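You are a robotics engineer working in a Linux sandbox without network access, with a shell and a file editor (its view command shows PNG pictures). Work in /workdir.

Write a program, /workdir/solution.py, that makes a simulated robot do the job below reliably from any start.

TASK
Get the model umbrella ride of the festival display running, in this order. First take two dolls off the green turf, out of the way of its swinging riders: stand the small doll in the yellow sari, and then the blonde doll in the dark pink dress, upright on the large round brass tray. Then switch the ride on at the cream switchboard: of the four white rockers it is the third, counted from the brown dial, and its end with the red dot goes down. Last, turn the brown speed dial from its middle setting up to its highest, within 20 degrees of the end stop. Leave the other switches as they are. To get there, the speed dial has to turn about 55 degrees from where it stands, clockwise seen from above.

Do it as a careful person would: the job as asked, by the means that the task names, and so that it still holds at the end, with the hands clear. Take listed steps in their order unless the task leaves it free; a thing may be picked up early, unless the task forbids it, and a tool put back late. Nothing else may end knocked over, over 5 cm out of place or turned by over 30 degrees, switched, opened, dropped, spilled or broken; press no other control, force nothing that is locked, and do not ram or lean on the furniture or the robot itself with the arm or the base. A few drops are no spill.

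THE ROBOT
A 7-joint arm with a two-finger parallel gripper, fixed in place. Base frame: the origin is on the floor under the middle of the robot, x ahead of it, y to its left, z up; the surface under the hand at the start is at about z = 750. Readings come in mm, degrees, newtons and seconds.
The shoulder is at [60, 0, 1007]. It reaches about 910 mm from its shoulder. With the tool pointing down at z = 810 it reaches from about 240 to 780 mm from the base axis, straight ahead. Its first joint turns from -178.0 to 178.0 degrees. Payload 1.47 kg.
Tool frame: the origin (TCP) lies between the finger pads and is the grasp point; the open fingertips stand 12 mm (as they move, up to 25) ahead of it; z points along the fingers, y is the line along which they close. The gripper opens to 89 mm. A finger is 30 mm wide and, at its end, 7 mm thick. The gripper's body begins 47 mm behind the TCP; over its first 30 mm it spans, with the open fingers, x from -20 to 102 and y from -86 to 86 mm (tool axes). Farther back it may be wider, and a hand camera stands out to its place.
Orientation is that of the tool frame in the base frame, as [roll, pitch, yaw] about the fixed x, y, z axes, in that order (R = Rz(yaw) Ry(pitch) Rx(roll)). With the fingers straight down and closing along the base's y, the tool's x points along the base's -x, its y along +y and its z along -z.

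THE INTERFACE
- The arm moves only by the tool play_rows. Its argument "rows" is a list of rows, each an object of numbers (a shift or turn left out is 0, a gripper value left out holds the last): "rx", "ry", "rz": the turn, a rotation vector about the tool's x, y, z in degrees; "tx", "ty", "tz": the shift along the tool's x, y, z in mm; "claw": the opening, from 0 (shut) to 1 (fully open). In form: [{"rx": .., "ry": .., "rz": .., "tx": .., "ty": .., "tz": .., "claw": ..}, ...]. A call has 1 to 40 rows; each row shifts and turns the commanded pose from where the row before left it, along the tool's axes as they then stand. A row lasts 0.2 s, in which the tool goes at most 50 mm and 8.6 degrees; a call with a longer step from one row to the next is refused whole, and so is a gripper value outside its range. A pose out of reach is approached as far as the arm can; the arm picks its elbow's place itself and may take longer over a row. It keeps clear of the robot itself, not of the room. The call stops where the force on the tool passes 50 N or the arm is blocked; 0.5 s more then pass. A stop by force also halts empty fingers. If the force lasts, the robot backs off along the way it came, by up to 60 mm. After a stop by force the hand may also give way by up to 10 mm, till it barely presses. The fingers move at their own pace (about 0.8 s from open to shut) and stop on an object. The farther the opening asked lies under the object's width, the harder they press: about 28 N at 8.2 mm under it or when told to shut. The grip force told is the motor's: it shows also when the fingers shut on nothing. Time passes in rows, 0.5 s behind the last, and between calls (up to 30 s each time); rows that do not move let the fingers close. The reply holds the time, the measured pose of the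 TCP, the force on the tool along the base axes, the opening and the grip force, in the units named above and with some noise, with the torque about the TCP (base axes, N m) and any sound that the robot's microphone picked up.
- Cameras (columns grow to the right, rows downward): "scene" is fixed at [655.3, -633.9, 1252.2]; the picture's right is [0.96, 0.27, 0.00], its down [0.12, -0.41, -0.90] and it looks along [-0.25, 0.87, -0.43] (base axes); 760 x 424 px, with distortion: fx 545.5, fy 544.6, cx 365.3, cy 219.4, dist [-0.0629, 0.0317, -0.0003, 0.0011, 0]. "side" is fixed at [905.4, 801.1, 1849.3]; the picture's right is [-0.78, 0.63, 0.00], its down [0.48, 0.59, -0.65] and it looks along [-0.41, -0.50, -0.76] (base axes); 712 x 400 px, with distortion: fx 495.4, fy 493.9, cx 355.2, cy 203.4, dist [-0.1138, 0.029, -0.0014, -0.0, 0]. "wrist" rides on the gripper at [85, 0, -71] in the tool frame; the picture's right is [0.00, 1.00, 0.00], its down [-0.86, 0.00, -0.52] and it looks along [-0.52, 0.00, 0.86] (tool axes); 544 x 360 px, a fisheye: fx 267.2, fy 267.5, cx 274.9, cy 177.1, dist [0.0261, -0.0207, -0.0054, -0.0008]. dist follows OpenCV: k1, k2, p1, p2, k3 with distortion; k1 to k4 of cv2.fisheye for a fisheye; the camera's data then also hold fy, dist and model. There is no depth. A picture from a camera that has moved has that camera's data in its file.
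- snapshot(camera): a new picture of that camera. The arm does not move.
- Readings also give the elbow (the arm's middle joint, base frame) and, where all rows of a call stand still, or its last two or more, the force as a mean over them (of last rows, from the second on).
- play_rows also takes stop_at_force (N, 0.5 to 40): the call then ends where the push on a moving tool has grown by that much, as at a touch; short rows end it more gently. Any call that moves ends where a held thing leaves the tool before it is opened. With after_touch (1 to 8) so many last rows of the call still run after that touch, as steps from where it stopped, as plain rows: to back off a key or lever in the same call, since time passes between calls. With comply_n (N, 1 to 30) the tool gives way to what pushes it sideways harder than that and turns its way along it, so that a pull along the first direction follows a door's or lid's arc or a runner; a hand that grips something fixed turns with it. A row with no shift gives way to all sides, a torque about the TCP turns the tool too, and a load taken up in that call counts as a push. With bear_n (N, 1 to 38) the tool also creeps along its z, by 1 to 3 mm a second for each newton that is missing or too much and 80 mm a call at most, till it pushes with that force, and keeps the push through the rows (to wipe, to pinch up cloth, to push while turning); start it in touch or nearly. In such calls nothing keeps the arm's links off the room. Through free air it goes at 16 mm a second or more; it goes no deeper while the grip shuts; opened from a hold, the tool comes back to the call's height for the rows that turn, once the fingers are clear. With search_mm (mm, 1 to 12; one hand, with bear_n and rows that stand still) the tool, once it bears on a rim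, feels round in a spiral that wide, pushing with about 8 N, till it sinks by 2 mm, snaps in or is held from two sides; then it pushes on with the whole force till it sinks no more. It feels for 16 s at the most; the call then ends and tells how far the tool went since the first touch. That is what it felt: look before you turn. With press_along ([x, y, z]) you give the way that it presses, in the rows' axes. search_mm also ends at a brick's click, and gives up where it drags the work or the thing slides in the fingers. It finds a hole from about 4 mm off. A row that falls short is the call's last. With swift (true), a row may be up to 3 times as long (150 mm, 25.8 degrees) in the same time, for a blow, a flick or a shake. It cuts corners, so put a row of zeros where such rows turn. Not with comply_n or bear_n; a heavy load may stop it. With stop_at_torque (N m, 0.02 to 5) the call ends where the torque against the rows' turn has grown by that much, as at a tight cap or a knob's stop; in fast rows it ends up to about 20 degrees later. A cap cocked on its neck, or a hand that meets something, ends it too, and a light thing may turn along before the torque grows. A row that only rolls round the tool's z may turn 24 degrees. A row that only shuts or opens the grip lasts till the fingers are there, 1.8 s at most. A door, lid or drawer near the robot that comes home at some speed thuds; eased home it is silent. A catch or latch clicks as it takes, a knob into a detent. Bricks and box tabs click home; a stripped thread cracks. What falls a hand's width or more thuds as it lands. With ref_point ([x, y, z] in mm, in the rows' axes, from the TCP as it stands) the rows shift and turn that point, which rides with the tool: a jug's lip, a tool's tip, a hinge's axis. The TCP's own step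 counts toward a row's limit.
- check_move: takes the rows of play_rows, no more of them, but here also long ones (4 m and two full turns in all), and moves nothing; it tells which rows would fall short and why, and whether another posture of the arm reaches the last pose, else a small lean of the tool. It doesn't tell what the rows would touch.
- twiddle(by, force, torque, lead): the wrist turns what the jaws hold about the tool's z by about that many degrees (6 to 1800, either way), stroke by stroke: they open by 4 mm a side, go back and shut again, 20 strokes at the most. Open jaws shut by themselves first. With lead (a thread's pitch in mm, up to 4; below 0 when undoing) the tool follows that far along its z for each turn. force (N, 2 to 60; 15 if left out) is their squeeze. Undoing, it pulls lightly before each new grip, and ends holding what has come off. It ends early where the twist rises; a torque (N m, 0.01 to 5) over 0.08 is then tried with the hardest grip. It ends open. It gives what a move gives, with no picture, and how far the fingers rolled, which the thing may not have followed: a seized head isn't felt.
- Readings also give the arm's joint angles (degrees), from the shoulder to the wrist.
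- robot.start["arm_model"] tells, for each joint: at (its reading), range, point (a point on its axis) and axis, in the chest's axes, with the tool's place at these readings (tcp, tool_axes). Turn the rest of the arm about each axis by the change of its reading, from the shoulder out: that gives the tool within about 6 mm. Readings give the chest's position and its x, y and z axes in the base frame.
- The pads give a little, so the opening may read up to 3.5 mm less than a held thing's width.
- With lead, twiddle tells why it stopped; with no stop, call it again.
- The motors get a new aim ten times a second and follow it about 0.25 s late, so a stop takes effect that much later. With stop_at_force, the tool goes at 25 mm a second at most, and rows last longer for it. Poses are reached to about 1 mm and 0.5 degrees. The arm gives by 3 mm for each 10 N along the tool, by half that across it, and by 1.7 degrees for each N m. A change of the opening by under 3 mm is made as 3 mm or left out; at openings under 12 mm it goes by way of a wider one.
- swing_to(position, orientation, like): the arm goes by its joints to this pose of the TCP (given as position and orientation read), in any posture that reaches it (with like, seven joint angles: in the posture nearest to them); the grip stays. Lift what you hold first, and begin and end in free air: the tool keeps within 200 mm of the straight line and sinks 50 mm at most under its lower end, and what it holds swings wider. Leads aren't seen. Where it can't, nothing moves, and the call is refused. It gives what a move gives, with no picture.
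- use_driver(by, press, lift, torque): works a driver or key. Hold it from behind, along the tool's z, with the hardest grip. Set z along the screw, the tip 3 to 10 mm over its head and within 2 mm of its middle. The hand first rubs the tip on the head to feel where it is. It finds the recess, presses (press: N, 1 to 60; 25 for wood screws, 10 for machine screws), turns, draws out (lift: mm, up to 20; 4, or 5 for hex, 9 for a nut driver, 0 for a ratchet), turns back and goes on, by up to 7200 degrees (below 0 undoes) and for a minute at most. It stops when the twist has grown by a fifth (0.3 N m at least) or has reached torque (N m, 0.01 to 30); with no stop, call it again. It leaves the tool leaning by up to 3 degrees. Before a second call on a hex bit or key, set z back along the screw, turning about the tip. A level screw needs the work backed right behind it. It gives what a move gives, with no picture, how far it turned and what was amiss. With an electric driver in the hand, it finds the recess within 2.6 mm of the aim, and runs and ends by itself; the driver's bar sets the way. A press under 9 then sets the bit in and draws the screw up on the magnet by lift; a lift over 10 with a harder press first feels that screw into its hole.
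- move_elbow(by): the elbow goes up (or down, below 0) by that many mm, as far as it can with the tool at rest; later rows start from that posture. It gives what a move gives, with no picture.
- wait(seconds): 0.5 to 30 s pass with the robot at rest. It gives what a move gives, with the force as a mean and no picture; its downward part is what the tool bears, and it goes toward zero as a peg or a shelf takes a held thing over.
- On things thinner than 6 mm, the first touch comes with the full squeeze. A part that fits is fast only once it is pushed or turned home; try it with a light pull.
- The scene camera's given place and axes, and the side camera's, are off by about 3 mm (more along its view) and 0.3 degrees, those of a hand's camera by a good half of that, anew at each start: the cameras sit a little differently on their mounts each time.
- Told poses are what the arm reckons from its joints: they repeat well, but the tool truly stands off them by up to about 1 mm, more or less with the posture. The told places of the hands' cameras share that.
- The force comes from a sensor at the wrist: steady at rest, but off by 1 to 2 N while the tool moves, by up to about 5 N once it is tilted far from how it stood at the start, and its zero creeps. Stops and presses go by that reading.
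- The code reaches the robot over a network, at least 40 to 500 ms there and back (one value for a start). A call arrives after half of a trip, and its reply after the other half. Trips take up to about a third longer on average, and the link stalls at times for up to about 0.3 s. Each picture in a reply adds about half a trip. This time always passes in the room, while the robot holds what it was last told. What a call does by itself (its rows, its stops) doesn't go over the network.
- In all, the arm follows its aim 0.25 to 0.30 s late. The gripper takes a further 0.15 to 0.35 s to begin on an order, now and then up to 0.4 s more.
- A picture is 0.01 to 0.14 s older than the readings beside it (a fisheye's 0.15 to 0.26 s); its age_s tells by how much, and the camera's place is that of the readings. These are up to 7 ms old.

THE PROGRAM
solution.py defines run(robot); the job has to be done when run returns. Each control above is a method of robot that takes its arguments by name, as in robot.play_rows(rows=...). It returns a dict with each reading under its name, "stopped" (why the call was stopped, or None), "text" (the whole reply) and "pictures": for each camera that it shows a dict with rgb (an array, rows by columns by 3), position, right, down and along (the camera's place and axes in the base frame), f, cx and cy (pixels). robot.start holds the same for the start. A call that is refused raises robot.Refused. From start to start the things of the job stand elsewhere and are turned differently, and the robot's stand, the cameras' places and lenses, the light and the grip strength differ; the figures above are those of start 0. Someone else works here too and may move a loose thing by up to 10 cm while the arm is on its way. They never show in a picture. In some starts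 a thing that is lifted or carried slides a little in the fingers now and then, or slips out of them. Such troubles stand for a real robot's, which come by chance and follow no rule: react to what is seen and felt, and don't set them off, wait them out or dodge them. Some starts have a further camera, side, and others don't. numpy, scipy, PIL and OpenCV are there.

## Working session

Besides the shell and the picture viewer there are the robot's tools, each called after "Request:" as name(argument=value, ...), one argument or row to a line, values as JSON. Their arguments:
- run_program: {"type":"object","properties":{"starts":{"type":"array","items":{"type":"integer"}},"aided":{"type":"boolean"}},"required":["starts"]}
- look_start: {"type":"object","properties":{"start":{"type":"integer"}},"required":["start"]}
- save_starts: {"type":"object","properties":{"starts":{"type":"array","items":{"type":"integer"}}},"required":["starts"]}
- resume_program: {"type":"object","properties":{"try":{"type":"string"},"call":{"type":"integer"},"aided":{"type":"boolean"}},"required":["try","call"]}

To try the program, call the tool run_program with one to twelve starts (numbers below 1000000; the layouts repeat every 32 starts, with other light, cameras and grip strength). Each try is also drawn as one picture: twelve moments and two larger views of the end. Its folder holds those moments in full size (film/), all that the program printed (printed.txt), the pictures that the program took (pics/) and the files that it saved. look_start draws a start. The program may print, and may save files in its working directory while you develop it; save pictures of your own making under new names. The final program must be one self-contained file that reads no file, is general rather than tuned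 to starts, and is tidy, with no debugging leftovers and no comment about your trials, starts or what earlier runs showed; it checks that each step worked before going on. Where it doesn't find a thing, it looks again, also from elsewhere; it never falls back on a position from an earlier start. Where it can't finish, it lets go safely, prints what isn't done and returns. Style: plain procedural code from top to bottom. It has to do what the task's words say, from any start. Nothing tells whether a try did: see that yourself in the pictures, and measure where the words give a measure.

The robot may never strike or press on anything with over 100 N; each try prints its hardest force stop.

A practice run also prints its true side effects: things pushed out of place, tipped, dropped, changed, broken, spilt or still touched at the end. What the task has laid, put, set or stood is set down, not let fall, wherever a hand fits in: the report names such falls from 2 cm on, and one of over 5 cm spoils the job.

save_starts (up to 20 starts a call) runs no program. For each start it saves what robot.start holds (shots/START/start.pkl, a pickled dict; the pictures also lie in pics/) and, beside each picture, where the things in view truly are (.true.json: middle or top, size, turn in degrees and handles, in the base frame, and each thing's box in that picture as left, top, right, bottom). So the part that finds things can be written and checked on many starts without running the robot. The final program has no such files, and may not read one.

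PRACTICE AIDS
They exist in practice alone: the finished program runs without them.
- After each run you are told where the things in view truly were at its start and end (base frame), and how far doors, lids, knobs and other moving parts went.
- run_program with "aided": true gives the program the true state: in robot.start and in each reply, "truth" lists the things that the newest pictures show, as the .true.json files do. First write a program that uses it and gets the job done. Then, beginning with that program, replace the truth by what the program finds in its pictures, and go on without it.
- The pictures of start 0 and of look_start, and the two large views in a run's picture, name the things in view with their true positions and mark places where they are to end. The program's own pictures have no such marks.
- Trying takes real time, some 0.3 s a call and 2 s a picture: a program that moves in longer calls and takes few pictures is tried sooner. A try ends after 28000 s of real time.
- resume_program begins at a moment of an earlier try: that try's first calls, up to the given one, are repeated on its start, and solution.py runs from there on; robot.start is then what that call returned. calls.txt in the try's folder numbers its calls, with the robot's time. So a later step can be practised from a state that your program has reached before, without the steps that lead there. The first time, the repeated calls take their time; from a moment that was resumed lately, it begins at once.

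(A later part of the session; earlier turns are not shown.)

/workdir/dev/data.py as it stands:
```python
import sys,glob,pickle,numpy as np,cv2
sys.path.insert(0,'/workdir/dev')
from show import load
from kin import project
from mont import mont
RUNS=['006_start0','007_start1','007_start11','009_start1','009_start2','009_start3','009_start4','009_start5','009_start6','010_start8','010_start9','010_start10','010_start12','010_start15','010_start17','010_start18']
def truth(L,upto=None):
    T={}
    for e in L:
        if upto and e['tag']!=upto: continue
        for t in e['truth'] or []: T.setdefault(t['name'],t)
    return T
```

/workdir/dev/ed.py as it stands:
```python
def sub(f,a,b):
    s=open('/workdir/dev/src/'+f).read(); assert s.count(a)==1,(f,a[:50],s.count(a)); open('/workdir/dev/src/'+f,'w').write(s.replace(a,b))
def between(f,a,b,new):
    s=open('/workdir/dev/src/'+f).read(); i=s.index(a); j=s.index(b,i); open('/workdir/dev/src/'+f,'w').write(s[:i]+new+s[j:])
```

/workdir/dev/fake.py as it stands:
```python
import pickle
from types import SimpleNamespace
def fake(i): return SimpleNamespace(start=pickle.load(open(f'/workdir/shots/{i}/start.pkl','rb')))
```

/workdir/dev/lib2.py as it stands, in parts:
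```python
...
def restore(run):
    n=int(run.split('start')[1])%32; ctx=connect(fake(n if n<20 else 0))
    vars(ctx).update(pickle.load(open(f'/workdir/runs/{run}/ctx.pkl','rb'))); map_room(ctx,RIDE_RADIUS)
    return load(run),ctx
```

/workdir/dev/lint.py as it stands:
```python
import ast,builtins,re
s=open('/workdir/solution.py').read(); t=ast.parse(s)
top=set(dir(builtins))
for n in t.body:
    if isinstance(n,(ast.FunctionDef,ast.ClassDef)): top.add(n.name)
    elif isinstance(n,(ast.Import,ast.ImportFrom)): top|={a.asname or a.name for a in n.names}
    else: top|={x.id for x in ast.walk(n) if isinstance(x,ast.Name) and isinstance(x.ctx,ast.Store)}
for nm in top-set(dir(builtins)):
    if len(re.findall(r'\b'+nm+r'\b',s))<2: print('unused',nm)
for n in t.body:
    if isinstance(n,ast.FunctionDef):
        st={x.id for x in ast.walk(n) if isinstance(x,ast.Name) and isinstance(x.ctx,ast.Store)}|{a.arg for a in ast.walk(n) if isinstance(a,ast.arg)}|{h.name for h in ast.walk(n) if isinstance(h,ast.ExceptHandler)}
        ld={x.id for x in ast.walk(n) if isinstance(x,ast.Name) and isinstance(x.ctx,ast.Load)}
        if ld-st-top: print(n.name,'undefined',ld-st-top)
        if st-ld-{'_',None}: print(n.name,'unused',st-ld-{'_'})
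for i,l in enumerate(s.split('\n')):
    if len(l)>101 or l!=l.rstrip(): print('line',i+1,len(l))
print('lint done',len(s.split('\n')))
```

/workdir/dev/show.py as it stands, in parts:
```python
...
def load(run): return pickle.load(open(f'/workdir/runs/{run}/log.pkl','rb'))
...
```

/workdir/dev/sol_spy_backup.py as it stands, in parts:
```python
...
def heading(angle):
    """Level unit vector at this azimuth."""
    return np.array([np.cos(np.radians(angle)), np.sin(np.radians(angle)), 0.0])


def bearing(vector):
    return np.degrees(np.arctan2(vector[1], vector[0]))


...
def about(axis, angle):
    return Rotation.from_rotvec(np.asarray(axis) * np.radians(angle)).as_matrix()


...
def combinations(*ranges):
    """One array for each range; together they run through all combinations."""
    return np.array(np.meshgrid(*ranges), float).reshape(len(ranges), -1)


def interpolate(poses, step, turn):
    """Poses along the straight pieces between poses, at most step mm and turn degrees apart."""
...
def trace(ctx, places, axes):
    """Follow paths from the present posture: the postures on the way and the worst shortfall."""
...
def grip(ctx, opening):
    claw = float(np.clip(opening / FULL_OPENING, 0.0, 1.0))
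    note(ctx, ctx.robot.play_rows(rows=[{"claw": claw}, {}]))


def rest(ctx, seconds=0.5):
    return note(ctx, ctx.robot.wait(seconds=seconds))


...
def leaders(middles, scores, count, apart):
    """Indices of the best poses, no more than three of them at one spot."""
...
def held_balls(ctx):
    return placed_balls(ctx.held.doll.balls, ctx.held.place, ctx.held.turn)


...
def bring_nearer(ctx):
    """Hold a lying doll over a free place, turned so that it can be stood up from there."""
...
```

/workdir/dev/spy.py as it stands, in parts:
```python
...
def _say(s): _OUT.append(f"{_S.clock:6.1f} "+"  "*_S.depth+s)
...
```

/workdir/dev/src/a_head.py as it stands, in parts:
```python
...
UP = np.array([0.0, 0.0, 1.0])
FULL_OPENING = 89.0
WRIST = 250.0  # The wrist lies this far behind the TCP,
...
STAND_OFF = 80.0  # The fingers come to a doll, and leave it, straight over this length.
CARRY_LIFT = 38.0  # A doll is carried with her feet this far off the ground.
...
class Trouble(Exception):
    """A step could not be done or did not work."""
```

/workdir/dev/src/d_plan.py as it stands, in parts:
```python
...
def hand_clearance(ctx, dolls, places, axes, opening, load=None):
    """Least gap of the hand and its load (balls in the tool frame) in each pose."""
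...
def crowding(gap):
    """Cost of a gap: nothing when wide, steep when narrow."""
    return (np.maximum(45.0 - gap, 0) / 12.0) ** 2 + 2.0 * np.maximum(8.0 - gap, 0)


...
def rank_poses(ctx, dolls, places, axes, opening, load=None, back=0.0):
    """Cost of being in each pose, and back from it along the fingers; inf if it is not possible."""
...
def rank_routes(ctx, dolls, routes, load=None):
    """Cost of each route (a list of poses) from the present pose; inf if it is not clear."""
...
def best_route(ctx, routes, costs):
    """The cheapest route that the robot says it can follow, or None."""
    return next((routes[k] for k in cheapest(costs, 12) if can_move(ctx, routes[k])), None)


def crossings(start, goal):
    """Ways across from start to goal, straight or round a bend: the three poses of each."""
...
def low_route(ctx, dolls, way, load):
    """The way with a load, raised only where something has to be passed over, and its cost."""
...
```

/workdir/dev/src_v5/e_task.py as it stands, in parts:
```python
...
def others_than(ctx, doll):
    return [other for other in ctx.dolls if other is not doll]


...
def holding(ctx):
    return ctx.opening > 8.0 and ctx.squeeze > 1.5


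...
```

```bash
cd /workdir; grep -vE "look_at|sighting" runs/034_start26/log.txt | cut -c1-215 | sed -n 12,90p; for r in 58 57 54 1001 1005 1010 1027; do echo == $r; grep -E "ELBOW|blocked|RAISED" runs/034_start$r/log.txt | cut -c1-200; done
```

```text
 187.9     ELBOW sw0.66 gap11 [342.0, -82.0, 1055.0] -> pred [343.0, -81.0, 1054.0] real [343.0, -81.0, 1053.0] J[-24.0, 73.0, 44.0, 50.0, 39.0, 28.0, -95.0] -> [-23.0, 74.0, 44.0, 48.0, 39.0, 30.0, -94.0]
 187.9   approach -> grasp(z145 up0 az41 tilt70 S) tcp[910, 22, 901] w88.8 g0.1 J[-23, 74, 44, 48, 39, 30, -94] [bl 912,26,756 y86 t0]
 197.6   close_on -> None tcp[910, 22, 901] w59.5 g26.8 J[-23, 74, 44, 48, 39, 30, -94] [bl 914,31,756 y69 t2]
 199.0   sight_head -> head c[3.5, 1.3, 1.2] lean[-3.0, 2.2] sight[-0.662, -0.004, 0.75] view19 [bl 914,31,756 y69 t2]
 202.5   ELBOW sw0.64 gap10 [343.0, -81.0, 1053.0] -> pred [339.0, -81.0, 1072.0] real [339.0, -80.0, 1071.0] J[-23.0, 74.0, 44.0, 48.0, 39.0, 30.0, -94.0] -> [-23.0, 70.0, 43.0, 49.0, 38.0, 31.0, -90.0]
 203.9 take -> True tcp[911, 22, 939] w59.5 g27.5 J[-23, 70, 43, 49, 38, 31, -90] [bl 914,31,794 y69 t2]
 203.9   route n26 foot max 98 mean 72 refused 0
 206.9   ! call110 row 4: the held thing left the tool; the commanded  heard=None z=945.4 F=[0.3, 0.0, 0.0] w=33.1 [ye 343,-252,754 y-84 t0][bl 815,-86,743 y137 t89]
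 206.9   ELBOW sw0.65 gap39 [339.0, -80.0, 1071.0] -> pred [294.0, -13.0, 1191.0] real [329.0, -96.0, 1093.0] J[-23.0, 70.0, 43.0, 49.0, 38.0, 31.0, -90.0] -> [-27.0, 66.0, 45.0, 58.0, 41.0, 24.0, -93.0]
 206.9 carry -> False tcp[903, 6, 945] w33.1 g2.5 J[-27, 66, 45, 58, 41, 24, -93] [bl 815,-86,743 y137 t89]
 214.8   ELBOW sw0.70 gap8 [329.0, -96.0, 1093.0] -> pred [335.0, -98.0, 1064.0] real [336.0, -97.0, 1064.0] J[-27.0, 66.0, 45.0, 58.0, 41.0, 24.0, -93.0] -> [-27.0, 72.0, 47.0, 56.0, 42.0, 22.0, -98.0]
 225.8   ELBOW sw0.72 gap7 [336.0, -97.0, 1063.0] -> pred [287.0, -157.0, 1120.0] real [287.0, -158.0, 1118.0] J[-27.0, 72.0, 47.0, 56.0, 42.0, 22.0, -98.0] -> [-44.0, 62.0, 54.0, 78.0, 47.0, 20.0, -106.0]
 225.8 set_down -> None tcp[845, -39, 918] w88.8 g0.0 J[-44, 62, 54, 78, 47, 20, -106] [bl 814,-86,743 y135 t89]
 249.9     plan_grasps -> grasp(z52 up0 az6 tilt20 R) [bl 814,-86,743 y135 t89]
 270.3     ! call140 row 10: the force on the tool changed by as much as heard=None z=807.0 F=[0.2, 0.3, 0.2] w=88.8 [ye 343,-252,754 y-84 t0][bl 821,-94,745 y134 t88]
 273.6   approach -> None tcp[811, -62, 882] w88.8 g0.0 J[-15, 49, 15, 66, -10, 45, -7] [bl 821,-94,744 y134 t89]
 273.6 take -> False tcp[811, -62, 882] w88.8 g0.0 J[-15, 49, 15, 66, -10, 45, -7] [bl 821,-94,744 y134 t89]
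 284.8     plan_grasps -> grasp(z52 up0 az45 tilt30 R) [bl 821,-94,744 y134 t89]
 303.3     ELBOW sw0.42 gap12 [331.0, -96.0, 1086.0] -> pred [349.0, -69.0, 1021.0] real [349.0, -69.0, 1020.0] J[-24.0, 66.0, 27.0, 49.0, 2.0, 52.0, -62.0] -> [-18.0, 78.0, 26.0, 32.0, 1.0, 55.0, -61.0]
 304.4     ELBOW sw0.43 gap11 [349.0, -69.0, 1020.0] -> pred [349.0, -69.0, 1020.0] real [350.0, -67.0, 1015.0] J[-18.0, 78.0, 26.0, 32.0, 1.0, 55.0, -61.0] -> [-17.0, 79.0, 26.0, 30.0, 1.0, 56.0, -62.0]
 304.4   approach -> grasp(z52 up0 az45 tilt30 R) tcp[850, -64, 788] w88.8 g0.0 J[-17, 79, 26, 30, 1, 56, -62] [bl 821,-94,744 y134 t89]
 313.2   close_on -> None tcp[850, -64, 789] w64.0 g26.9 J[-18, 79, 26, 30, 1, 56, -62] [bl 821,-94,744 y135 t89]
 315.6   ELBOW sw0.42 gap12 [350.0, -67.0, 1015.0] -> pred [349.0, -68.0, 1033.0] real [348.0, -69.0, 1034.0] J[-18.0, 79.0, 26.0, 30.0, 1.0, 56.0, -62.0] -> [-18.0, 76.0, 26.0, 31.0, 1.0, 59.0, -61.0]
 317.0 take -> True tcp[850, -64, 827] w64.0 g27.4 J[-18, 76, 26, 31, 1, 59, -61] [bl 820,-94,782 y135 t89]
 317.0   carry RAISED Trouble('there is no clear way to carry the blonde doll')
 317.0 bring_nearer RAISED Trouble('there is no clear way to carry the blonde doll')
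 345.4   ! call217 row 21: the force on the tool changed by as much as heard=None z=788.9 F=[-0.5, -0.4, 1.2] w=64.0 [ye 343,-252,754 y-84 t0][bl 821,-94,744 y135 t88]
 345.4   ELBOW sw0.42 gap2 [348.0, -69.0, 1034.0] -> pred [350.0, -66.0, 1008.0] real [350.0, -67.0, 1014.0] J[-18.0, 76.0, 26.0, 31.0, 1.0, 59.0, -61.0] -> [-17.0, 79.0, 26.0, 30.0, 1.0, 57.0, -62.0]
 353.7   ELBOW sw0.40 gap11 [350.0, -67.0, 1014.0] -> pred [324.0, -101.0, 1102.0] real [322.0, -102.0, 1105.0] J[-17.0, 80.0, 26.0, 30.0, 1.0, 57.0, -62.0] -> [-26.0, 62.0, 27.0, 53.0, 3.0, 53.0, -63.0]
 353.7 set_down -> None tcp[822, -93, 858] w86.8 g0.0 J[-26, 62, 27, 53, 3, 53, -63] [bl 820,-94,744 y135 t89]
 382.7     plan_grasps -> grasp(z52 up0 az-5 tilt20 R) [bl 820,-94,744 y135 t89]
 408.5   approach -> grasp(z52 up0 az-5 tilt20 R) tcp[852, -66, 790] w87.6 g2.4 J[0, 70, -12, 44, 14, 47, -5] [bl 824,-96,736 y129 t87]
 419.4   close_on -> None tcp[851, -66, 785] w60.1 g26.9 J[0, 71, -12, 43, 14, 47, -5] [bl 814,-85,737 y111 t87]
 423.1 take -> True tcp[851, -66, 822] w60.1 g27.1 J[0, 68, -12, 43, 13, 51, -5] [bl 814,-85,774 y111 t87]
 423.1   carry RAISED Trouble('there is no clear way to carry the blonde doll')
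 423.1 bring_nearer RAISED Trouble('there is no clear way to carry the blonde doll')
 432.5   ! call260 row 21: the force on the tool changed by as much as heard=None z=785.3 F=[0.4, 0.5, 0.4] w=60.1 [ye 343,-252,754 y-84 t0][bl 813,-85,737 y111 t87]
 440.6 set_down -> None tcp[823, -63, 860] w88.8 g0.0 J[2, 54, -12, 61, 13, 46, -6] [bl 813,-93,736 y108 t87]
 469.6     plan_grasps -> grasp(z52 up0 az-5 tilt20 R) [bl 813,-93,736 y108 t87]
 488.6   approach -> grasp(z52 up0 az-5 tilt20 R) tcp[850, -79, 792] w88.8 g0.1 J[-9, 70, 8, 44, -10, 47, 3] [bl 813,-93,736 y108 t87]
 497.4   close_on -> None tcp[850, -79, 792] w60.8 g26.9 J[-9, 70, 9, 44, -10, 47, 3] [bl 813,-95,736 y107 t87]
 501.2 take -> True tcp[851, -79, 830] w60.8 g27.3 J[-9, 68, 9, 41, -10, 52, 2] [bl 814,-95,768 y111 t94]
 501.2   carry RAISED Trouble('there is no clear way to carry the blonde doll')
 501.2 bring_nearer RAISED Trouble('there is no clear way to carry the blonde doll')
 529.6   ! call346 row 22: the force on the tool changed by as much as heard=None z=792.3 F=[0.5, 0.5, 0.9] w=60.8 [ye 343,-252,754 y-84 t0][bl 812,-95,736 y107 t87]
 537.5 set_down -> None tcp[823, -76, 867] w87.2 g0.0 J[-11, 54, 9, 60, -9, 47, 3] [bl 812,-95,736 y107 t87]
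 565.8     plan_grasps -> grasp(z52 up0 az-16 tilt20 R) [bl 812,-95,736 y107 t87]
 590.3   approach -> grasp(z52 up0 az-16 tilt20 R) tcp[850, -81, 789] w87.2 g0.0 J[0, 71, -13, 42, 10, 48, 8] [bl 812,-95,736 y107 t87]
 598.8   close_on -> None tcp[850, -82, 789] w59.5 g27.2 J[0, 71, -13, 42, 10, 48, 8] [bl 811,-93,740 y100 t88]
 602.5 take -> True tcp[851, -82, 827] w59.5 g26.7 J[0, 69, -13, 40, 10, 53, 8] [bl 812,-93,777 y100 t88]
 602.5   carry RAISED Trouble('there is no clear way to carry the blonde doll')
 602.5 bring_nearer RAISED Trouble('there is no clear way to carry the blonde doll')
 631.1   ! call435 row 22: the force on the tool changed by as much as heard=None z=789.3 F=[0.2, 0.1, 0.2] w=59.5 [ye 343,-252,754 y-84 t0][bl 811,-93,739 y100 t88]
 639.1 set_down -> None tcp[823, -74, 864] w87.2 g0.0 J[3, 55, -14, 60, 9, 47, 7] [bl 811,-98,737 y98 t87]
== 58
 101.1   ELBOW sw0.00 gap88 [288.0, 135.0, 1143.0] -> pred [192.0, -17.0, 1274.0] real [134.0, 59.0, 1289.0] J[30.0, 53.0, 4.0, 59.0, -59.0, 54.0, 90.0] -> [39.0, 8.0, -2.0, 120.0, -29.0, 94.0, 150.0]
 232.3     ELBOW sw0.66 gap3 [311.0, -129.0, 1101.0] -> pred [342.0, -83.0, 1053.0] real [342.0, -83.0, 1052.0] J[-35.0, 65.0, 48.0, 67.0, 43.0, 27.0, -101.0] -> [-23.0, 74.0, 44.0, 48.0, 38.0, 30.0, 
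 233.3     ELBOW sw0.66 gap3 [342.0, -83.0, 1052.0] -> pred [342.0, -83.0, 1053.0] real [342.0, -82.0, 1053.0] J[-23.0, 74.0, 44.0, 48.0, 38.0, 30.0, -94.0] -> [-23.0, 74.0, 44.0, 48.0, 38.0, 30.0, -9
 247.6   ELBOW sw0.64 gap5 [342.0, -83.0, 1054.0] -> pred [338.0, -83.0, 1074.0] real [338.0, -83.0, 1074.0] J[-24.0, 74.0, 44.0, 49.0, 39.0, 29.0, -94.0] -> [-24.0, 70.0, 43.0, 50.0, 38.0, 30.0, -91.
== 57
 233.2   ELBOW sw0.27 gap91 [18.0, 77.0, 1292.0] -> pred [-64.0, 190.0, 1199.0] real [-90.0, 70.0, 1255.0] J[-57.0, -27.0, 7.0, 132.0, 18.0, 68.0, -67.0] -> [-18.0, -43.0, 24.0, 141.0, 9.0, 66.0, 27.0
== 54
== 1001
 219.1   ELBOW sw0.86 gap76 [309.0, -117.0, 1120.0] -> pred [123.0, 248.0, 1158.0] real [125.0, 251.0, 1153.0] J[-24.0, 58.0, -9.0, 50.0, 34.0, 39.0, -41.0] -> [87.0, 63.0, -104.0, 135.0, 21.0, 73.0, 
 228.1   ELBOW sw0.88 gap71 [125.0, 251.0, 1153.0] -> pred [132.0, 253.0, 1147.0] real [132.0, 252.0, 1147.0] J[87.0, 62.0, -104.0, 135.0, 21.0, 73.0, 86.0] -> [85.0, 63.0, -98.0, 138.0, 24.0, 68.0, 8
 235.9   ELBOW sw0.86 gap73 [132.0, 252.0, 1147.0] -> pred [126.0, 250.0, 1154.0] real [124.0, 251.0, 1153.0] J[86.0, 63.0, -98.0, 138.0, 24.0, 68.0, 88.0] -> [87.0, 62.0, -103.0, 127.0, 20.0, 81.0, 8
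== 1005
 183.9   ELBOW sw0.98 gap88 [342.0, -4.0, 1103.0] -> pred [0.0, -291.0, 1023.0] real [0.0, -291.0, 1027.0] J[-2.0, 61.0, 3.0, 47.0, -50.0, 38.0, 65.0] -> [-112.0, 88.0, 103.0, 136.0, -31.0, 84.0, -74.
 192.1   ELBOW sw0.99 gap123 [0.0, -291.0, 1027.0] -> pred [-5.0, -290.0, 1013.0] real [-4.0, -290.0, 1016.0] J[-112.0, 88.0, 103.0, 136.0, -31.0, 84.0, -74.0] -> [-113.0, 89.0, 96.0, 138.0, -36.0, 81
 199.0   ELBOW sw0.97 gap126 [-4.0, -290.0, 1016.0] -> pred [2.0, -291.0, 1034.0] real [3.0, -291.0, 1037.0] J[-113.0, 89.0, 96.0, 138.0, -36.0, 81.0, -77.0] -> [-111.0, 86.0, 103.0, 126.0, -30.0, 91.
== 1010
== 1027
```

View /workdir/runs/034_start26/film.png

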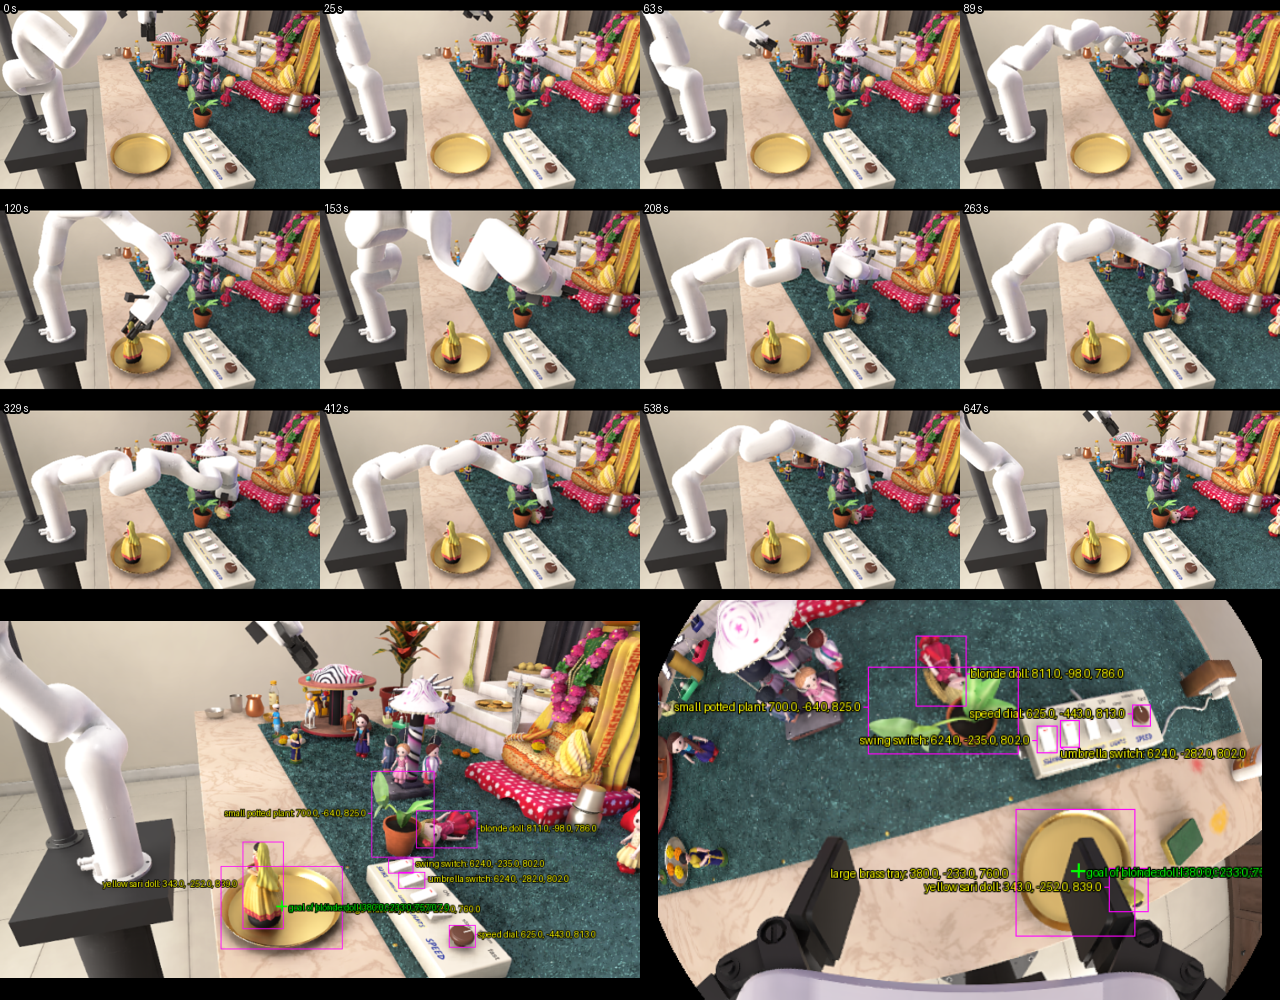

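```bash
cd /workdir; awk '{print $4}' runs/034_start26/calls.txt | sed -n 150,442p | uniq -c | tr '\n' ' '; echo; cat dev/lib2.py; sed -n '/^def map_solids/,/^def [a-z_]*(.*):$/p' dev/src/c_see.py | head -60
```

```text
      1 snapshot       1 check_move       1 play_rows       1 wait       1 snapshot       1 play_rows       1 wait       1 snapshot       9 play_rows       1 wait      48 check_move       1 wait       3 play_rows       1 check_move       2 play_rows       1 check_move       1 play_rows       1 swing_to       1 check_move       1 play_rows       1 wait       1 snapshot       1 check_move       1 play_rows       1 swing_to       1 check_move       1 play_rows       1 wait       1 snapshot       1 check_move       1 play_rows       1 swing_to       1 check_move       1 play_rows       1 wait       1 snapshot       1 play_rows       1 wait       1 snapshot      10 play_rows       1 wait       1 check_move       1 wait       3 play_rows       1 check_move       2 play_rows       1 check_move       1 play_rows       1 swing_to       1 check_move       1 play_rows       1 wait       1 snapshot       1 check_move       1 play_rows       1 swing_to       1 check_move       1 play_rows       1 wait       1 snapshot       1 check_move       1 play_rows       1 wait       1 snapshot       1 play_rows       1 wait       1 snapshot       9 play_rows       1 wait      48 check_move       1 wait       3 play_rows       1 check_move       2 play_rows       1 check_move       1 play_rows       1 swing_to       1 check_move       1 play_rows       1 wait       1 snapshot       1 check_move       1 play_rows       1 swing_to       1 check_move       1 play_rows       1 wait       1 snapshot       1 check_move       1 play_rows       1 swing_to       1 check_move       1 play_rows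       1 wait       1 snapshot       1 play_rows       1 wait       1 snapshot       9 play_rows       1 wait      48 check_move       1 wait       3 play_rows       1 check_move       2 play_rows       1 check_move       1 play_rows 
from lib import *
import pickle
def restore(run):
    n=int(run.split('start')[1])%32; ctx=connect(fake(n if n<20 else 0))
    vars(ctx).update(pickle.load(open(f'/workdir/runs/{run}/ctx.pkl','rb'))); map_room(ctx,RIDE_RADIUS)
    return load(run),ctx
def map_solids(ctx, views, known):
    """The voxels filled by what stands about, apart from the tray and the known balls.

    What is not seen to be empty counts as an obstacle if it reaches down to the
    ground, or if it is green like a leaf.
    """
    near_turf = ndimage.distance_transform_edt(~ctx.turf, sampling=CELL) < 265.0
    left = np.repeat(near_turf[..., None], len(GRID_Z), 2)
    for view in views:
        carve(ctx, left, view)
    filled, leafy = np.zeros((2, *left.shape), int)
    for view in views:
        other = ndimage.binary_erosion(view.valid, iterations=5) \
            & ~covered(view, known + [0, 0, 0, 12]) & ~over_tray(ctx, ground_hits(view), 15.0)
        leaf = other & (view.colour[..., 0] < -0.03) & (view.colour[..., 1] > 0.06)
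        index = voxel_pixels(view, left)
        filled[left] += other.ravel()[index]
        leafy[left] += leaf.ravel()[index]
    ground = level_points(GRID_X, GRID_Y, 0.0)[:, :, None, :2]
    apart = (np.linalg.norm(ground - known[:, :2], axis=-1) > known[:, 3] + 5.0).all(-1)
    standing = np.logical_and.accumulate(left, axis=2) & (filled >= 2) & apart[..., None]
    return standing | ((leafy >= 2) & (2 * leafy >= filled))
```

```bash
cd /workdir/dev; cat lib.py | head -40; cat > t21.py <<'E'
from lib2 import *
import lib
run='034_start26'
L,ctx=restore(run)
M=pickle.load(open(f'/workdir/runs/{run}/moves.pkl','rb'))
ctx.robot.start.update(M['start'])
m=[m for m in M['moves'] if abs(m['clock']-601.2)<1.5][0]
ctx.place,ctx.axes=m['end']; ctx.joints=m['j1']; ctx.opening=59.5
d=ctx.dolls[1]
print(ctx.place,ctx.joints,d.pose.place)
ctx.held=SimpleNamespace(doll=d,place=(d.pose.place+38*UP-ctx.place)@ctx.axes,turn=ctx.axes.T@d.pose.turn)
seen=[]
def cm(ctx,poses):
    path=[(ctx.place,ctx.axes)]+interpolate([(ctx.place,ctx.axes)]+poses,25,5)
    P=np.array([[p for p,_ in path]]);A=np.array([[r for _,r in path]])
    post,short=trace(ctx,P,A)
    st=np.linalg.norm(P[0]-WRIST*A[0][:,:,2]-ctx.shoulder,axis=1)
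    g=hand_clearance(ctx,[ctx.dolls[0]],P[0],A[0],ctx.opening,held_balls(ctx))
    if len(seen)<14: print('short',short.round(1),'stretch',st.max().round(),'minJ4',post[0,:,3].min().round(),'gap',g[0].round(),g.min().round(),[p.round().tolist() for p,_ in poses[:3]],poses[-1][0].round())
    seen.append(1); return False
lib.can_move=cm; 
import sys
bring_nearer.__globals__['can_move']=cm
try: bring_nearer(ctx)
except Exception as e: print(e,len(seen))
E
python t21.py
```

```text
import sys,time,os; sys.path.insert(0,'/workdir/dev')
from data import load,RUNS,truth,mont
from fake import fake
for f in ('a_head','b_arm','c_see','d_plan','e_task'): exec(compile(open(f'/workdir/dev/src/{f}.py').read(),f,'exec'))
def view_of(ctx,e):
    ctx.place,ctx.axes,ctx.opening=e['place'],e['axes'],e['opening']; return make_view(ctx,e['pic'])
def setup(r):
    L=load(r); n=int(r.split('start')[1])%32; ctx=connect(fake(n if n<20 else 0))
    V=[view_of(ctx,e) for e in L if e['tag']=='survey']; balance_white(ctx,V); ctx.turf=map_turf(V); ctx.tray=find_tray(V)
    return L,ctx,V
def err(f,t): return (f.place[:2]-t['centre'][:2]).round(1).tolist(), round(wrap(bearing(f.turn[:,0])-t['yaw'])), round(f.fitness,2), round(f.pixels)
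[850.8 -82.2 827. ] [ -0.2  68.7 -13.2  39.9  10.   52.7   8.1] [899.76594344 -65.12571765 782.91821597]
short [8.4] stretch 733.0 minJ4 24.0 gap -20.0 -20.0 [[851.0, -82.0, 947.0], [821.0, -78.0, 947.0], [792.0, -73.0, 967.0]] [556.  78. 827.]
short [8.4] stretch 733.0 minJ4 24.0 gap -20.0 -20.0 [[851.0, -82.0, 947.0], [825.0, -73.0, 947.0], [799.0, -64.0, 967.0]] [616. 116. 827.]
short [8.4] stretch 733.0 minJ4 24.0 gap -20.0 -20.0 [[851.0, -82.0, 947.0], [826.0, -69.0, 947.0], [802.0, -56.0, 967.0]] [556.  72. 827.]
short [8.4] stretch 733.0 minJ4 24.0 gap -20.0 -20.0 [[851.0, -82.0, 947.0], [824.0, -72.0, 947.0], [797.0, -62.0, 967.0]] [606. 128. 827.]
short [8.4] stretch 733.0 minJ4 24.0 gap -20.0 -20.0 [[851.0, -82.0, 947.0], [831.0, -66.0, 947.0], [812.0, -49.0, 947.0]] [616. 116. 827.]
short [8.4] stretch 733.0 minJ4 24.0 gap -20.0 -20.0 [[851.0, -82.0, 947.0], [826.0, -69.0, 947.0], [802.0, -56.0, 947.0]] [556.  78. 827.]
short [8.4] stretch 733.0 minJ4 24.0 gap -20.0 -20.0 [[851.0, -82.0, 947.0], [824.0, -72.0, 947.0], [798.0, -61.0, 967.0]] [616. 134. 827.]
short [8.4] stretch 733.0 minJ4 24.0 gap -20.0 -20.0 [[851.0, -82.0, 947.0], [828.0, -70.0, 947.0], [805.0, -58.0, 967.0]] [616. 166. 827.]
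short [8.4] stretch 733.0 minJ4 24.0 gap -20.0 -20.0 [[851.0, -82.0, 947.0], [822.0, -78.0, 947.0], [792.0, -74.0, 987.0]] [556.  72. 827.]
short [8.4] stretch 733.0 minJ4 24.0 gap -20.0 -20.0 [[851.0, -82.0, 947.0], [831.0, -60.0, 947.0], [811.0, -39.0, 967.0]] [556.  72. 827.]
short [8.4] stretch 733.0 minJ4 24.0 gap -20.0 -20.0 [[851.0, -82.0, 947.0], [822.0, -82.0, 947.0], [793.0, -82.0, 967.0]] [616. 116. 827.]
short [8.4] stretch 733.0 minJ4 24.0 gap -20.0 -20.0 [[851.0, -82.0, 947.0], [821.0, -81.0, 947.0], [792.0, -80.0, 967.0]] [606. 128. 827.]
short [8.4] stretch 733.0 minJ4 24.0 gap -20.0 -20.0 [[851.0, -82.0, 947.0], [826.0, -65.0, 947.0], [802.0, -48.0, 967.0]] [556. 122. 827.]
short [8.4] stretch 733.0 minJ4 24.0 gap -20.0 -20.0 [[851.0, -82.0, 947.0], [828.0, -68.0, 947.0], [805.0, -54.0, 967.0]] [622. 194. 827.]
there is no clear way to carry the blonde doll 48
```

```bash
cd /workdir/dev; ls; for f in knock.py shift.py; do [ -f $f ] && { echo "## $f"; cat $f; }; done
```

```text
brief.sh
build.sh
carve.png
carve.py
cm.py
crops.py
data.py
e1.py
e10.py
e11.py
e12.py
e13.py
e14.py
e2.py
e3.py
e4.py
e5.py
e6.py
e7.py
e8.py
e9.py
ed.py
fake.py
fit.py
fit_blonde.png
fit_sari.png
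g.png
kin.py
lg.sh
lib.py
lib2.py
lint.py
m_scene_0.png
m_scene_12.png
m_scene_6.png
m_side_0.png
m_side_12.png
m_side_6.png
m_wrist_0.png
m_wrist_12.png
m_wrist_6.png
mont.py
p1.py
s.png
shift.py
show.py
sm.sh
sol_spy_backup.py
spy.py
src
src_v1
src_v2
src_v3
src_v4
src_v5
t.png
t1.py
t10.py
t11.py
t12.py
t13.py
t14.py
t15.py
t16.py
t17.py
t18.py
t19.py
t2.py
t20.py
t21.py
t22.py
t23.py
t24.py
t3.py
t4.py
t5.py
t6.py
t7.py
t8.py
t9.py
v1.py
v2.py
v_blonde.png
v_yellow.png
## shift.py

# ---- development test: wrong beliefs
_la=look_across; _bt=bring_to_tray; _done=set()
def _off(ctx,k):
    g=np.random.default_rng(int(abs(ctx.robot.start['position'][0])*10+abs(ctx.shoulder[2])*10+ctx.tray[1]%1000)+k); return g.uniform(55,100)*heading(g.uniform(0,360))
def look_across(ctx,doll):
    _la(ctx,doll)
    if doll.name not in _done:
        _done.add(doll.name); o=_off(ctx,len(_done)); doll.pose.place=doll.pose.place+o; _say(f"BELIEF {doll.name} off by {o.round()}")
def bring_to_tray(ctx):
    k='tray'+ctx.held.doll.name
    if k not in _done:
        _done.add(k); o=_off(ctx,len(_done)); o[0]*=0.4
        for d in ctx.dolls:
            if d is not ctx.held.doll and over_tray(ctx,d.pose.place): d.pose.place=d.pose.place+o
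        ctx.tray=ctx.tray+o; _say(f"BELIEF tray off by {o.round()}")
    _bt(ctx)
```

```bash
cd /workdir/dev; cat > p2.py <<'E'
from ed import *
between('e_task.py','def carry(ctx','def tray_slots','''def carrying_route(ctx, dolls, load, places, axes, costs):
    """A low, clear route to above the best of these poses, or None."""
    order = [k for k in leaders(axes[:, :, 1], -costs, 24, 0.1) if np.isfinite(costs[k])]
    for first in range(0, len(order), 6):
        routes, extras = [], []
        for k in order[first:first + 6]:
            for way in crossings((ctx.place, ctx.axes), (places[k] + CARRY_LIFT * UP, axes[k])):
                way, cost = low_route(ctx, dolls, way, load)
                routes.append(way)
                extras.append(cost + costs[k])
        route = best_route(ctx, routes, rank_routes(ctx, dolls, routes, load) + extras)
        if route:
            return route
    return None


def way_out(ctx, dolls, load):
    """A short route to where the hand and its load have more room, or None."""
    *shifts, turns = combinations([-45, 0, 45], [-45, 0, 45], [0, 45], [-40, 0, 40])
    places = ctx.place + np.transpose(shifts)
    axes = np.array([about(UP, turn) @ ctx.axes for turn in turns])
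    routes = [[pose] for pose in zip(places, axes)]
    left = crowding(hand_clearance(ctx, dolls, places, axes, ctx.opening, load))
    return best_route(ctx, routes, rank_routes(ctx, dolls, routes, load) + left)


def carry(ctx, places, axes, costs):
    """Carry the held doll, low, to above the best of these poses; whether it is still held."""
    doll, load = ctx.held.doll, held_balls(ctx)
    others = others_than(ctx, doll)
    costs = costs + rank_poses(ctx, others, places, axes, FULL_OPENING, load, back=STAND_OFF)
    for _ in range(4):
        route = carrying_route(ctx, others, load, places, axes, costs)
        part = route or way_out(ctx, others, load)
        if part is None:
            break
        if move(ctx, part, step=15.0, turn=5.0) or not holding(ctx):
            return False
        if route:
            return True
    raise Trouble(f"there is no clear way to carry {doll.name}")


''')
E
python p2.py; cat > drop.py <<'E'

# ---- development test: let each doll fall once on the way
_mv3=move; _dropped=set()
def move(ctx,poses,step=40.0,turn=7.0,**k):
    h=ctx.held
    if h and turn==5.0 and h.doll.name not in _dropped:
        _dropped.add(h.doll.name)
        g=np.random.default_rng(int(abs(ctx.place).sum()*1000))
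        if h.doll.soft and g.uniform()<0.5: return _mv3(ctx,poses,step=step,turn=turn,**k)
        n=max(1,int(len(poses)*g.uniform(0,0.85)**1.5))
        r=_mv3(ctx,poses[:n],step=step,turn=turn,**k)
        if r: return r
        p,a=ctx.place,ctx.axes
        _mv3(ctx,[(p,about(heading(g.uniform(0,360)),22.0 if h.doll.soft else 12.0)@a)])
        grip(ctx,FULL_OPENING); rest(ctx,1.0); _say(f"DROPPED {h.doll.name} at {p.round()}"); _mv3(ctx,[(p,a)])
        return "dropped"
    return _mv3(ctx,poses,step=step,turn=turn,**k)
E
cat >> t21.py <<'E'
def cm2(ctx,poses):
    path=[(ctx.place,ctx.axes)]+interpolate([(ctx.place,ctx.axes)]+poses,25,5)
    P=np.array([[p for p,_ in path]]);A=np.array([[r for _,r in path]])
    return trace(ctx,P,A)[1][0]<1.0
def mv(ctx,poses,**k):
    path=[(ctx.place,ctx.axes)]+interpolate([(ctx.place,ctx.axes)]+poses,25,5)
    P=np.array([[p for p,_ in path]]);A=np.array([[r for _,r in path]])
    print('move',len(poses),poses[-1][0].round(),bearing(poses[-1][1][:,1])+90,hand_clearance(ctx,[ctx.dolls[0]],P[0],A[0],ctx.opening,held_balls(ctx)).round())
    ctx.joints=trace(ctx,P,A)[0][0,-1]; ctx.place,ctx.axes=poses[-1]
G=bring_nearer.__globals__; G['can_move']=cm2; G['move']=mv; ctx.squeeze=20
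bring_nearer(ctx)
E
sed -i 's/^try: bring_nearer(ctx)/try: pass/' t21.py; python t21.py; cat build.sh
```

```text
[850.8 -82.2 827. ] [ -0.2  68.7 -13.2  39.9  10.   52.7   8.1] [899.76594344 -65.12571765 782.91821597]
move 1 [851. -37. 827.] 24.366126177526894 [-20. -17. -14.  -9.  -4.   2.   8.  15.  22.]
move 14 [616. 116. 827.] 14.366126177526894 [22. 22. 17. 12.  6.  4. 11. 23. 39. 37. 35. 35. 37. 40. 46. 44. 42. 40.
 40. 40. 41. 43. 47. 44. 41. 29. 26. 32. 38. 45. 45.]
cd /workdir; cat dev/src/a_head.py dev/src/b_arm.py dev/src/c_see.py dev/src/d_plan.py dev/src/e_task.py "$@" > solution.py; python -c "import ast;ast.parse(open('solution.py').read())"
```

```bash
cd /workdir; sh dev/build.sh; python dev/lint.py; sh dev/build.sh dev/spy.py dev/drop.py; python -c "print([n%32 for n in (90,1109,1111,1112,1120,1124,1126,1130,1134,1139)])"
```

```text
lint done 1676
[26, 21, 23, 24, 0, 4, 6, 10, 14, 19]
```

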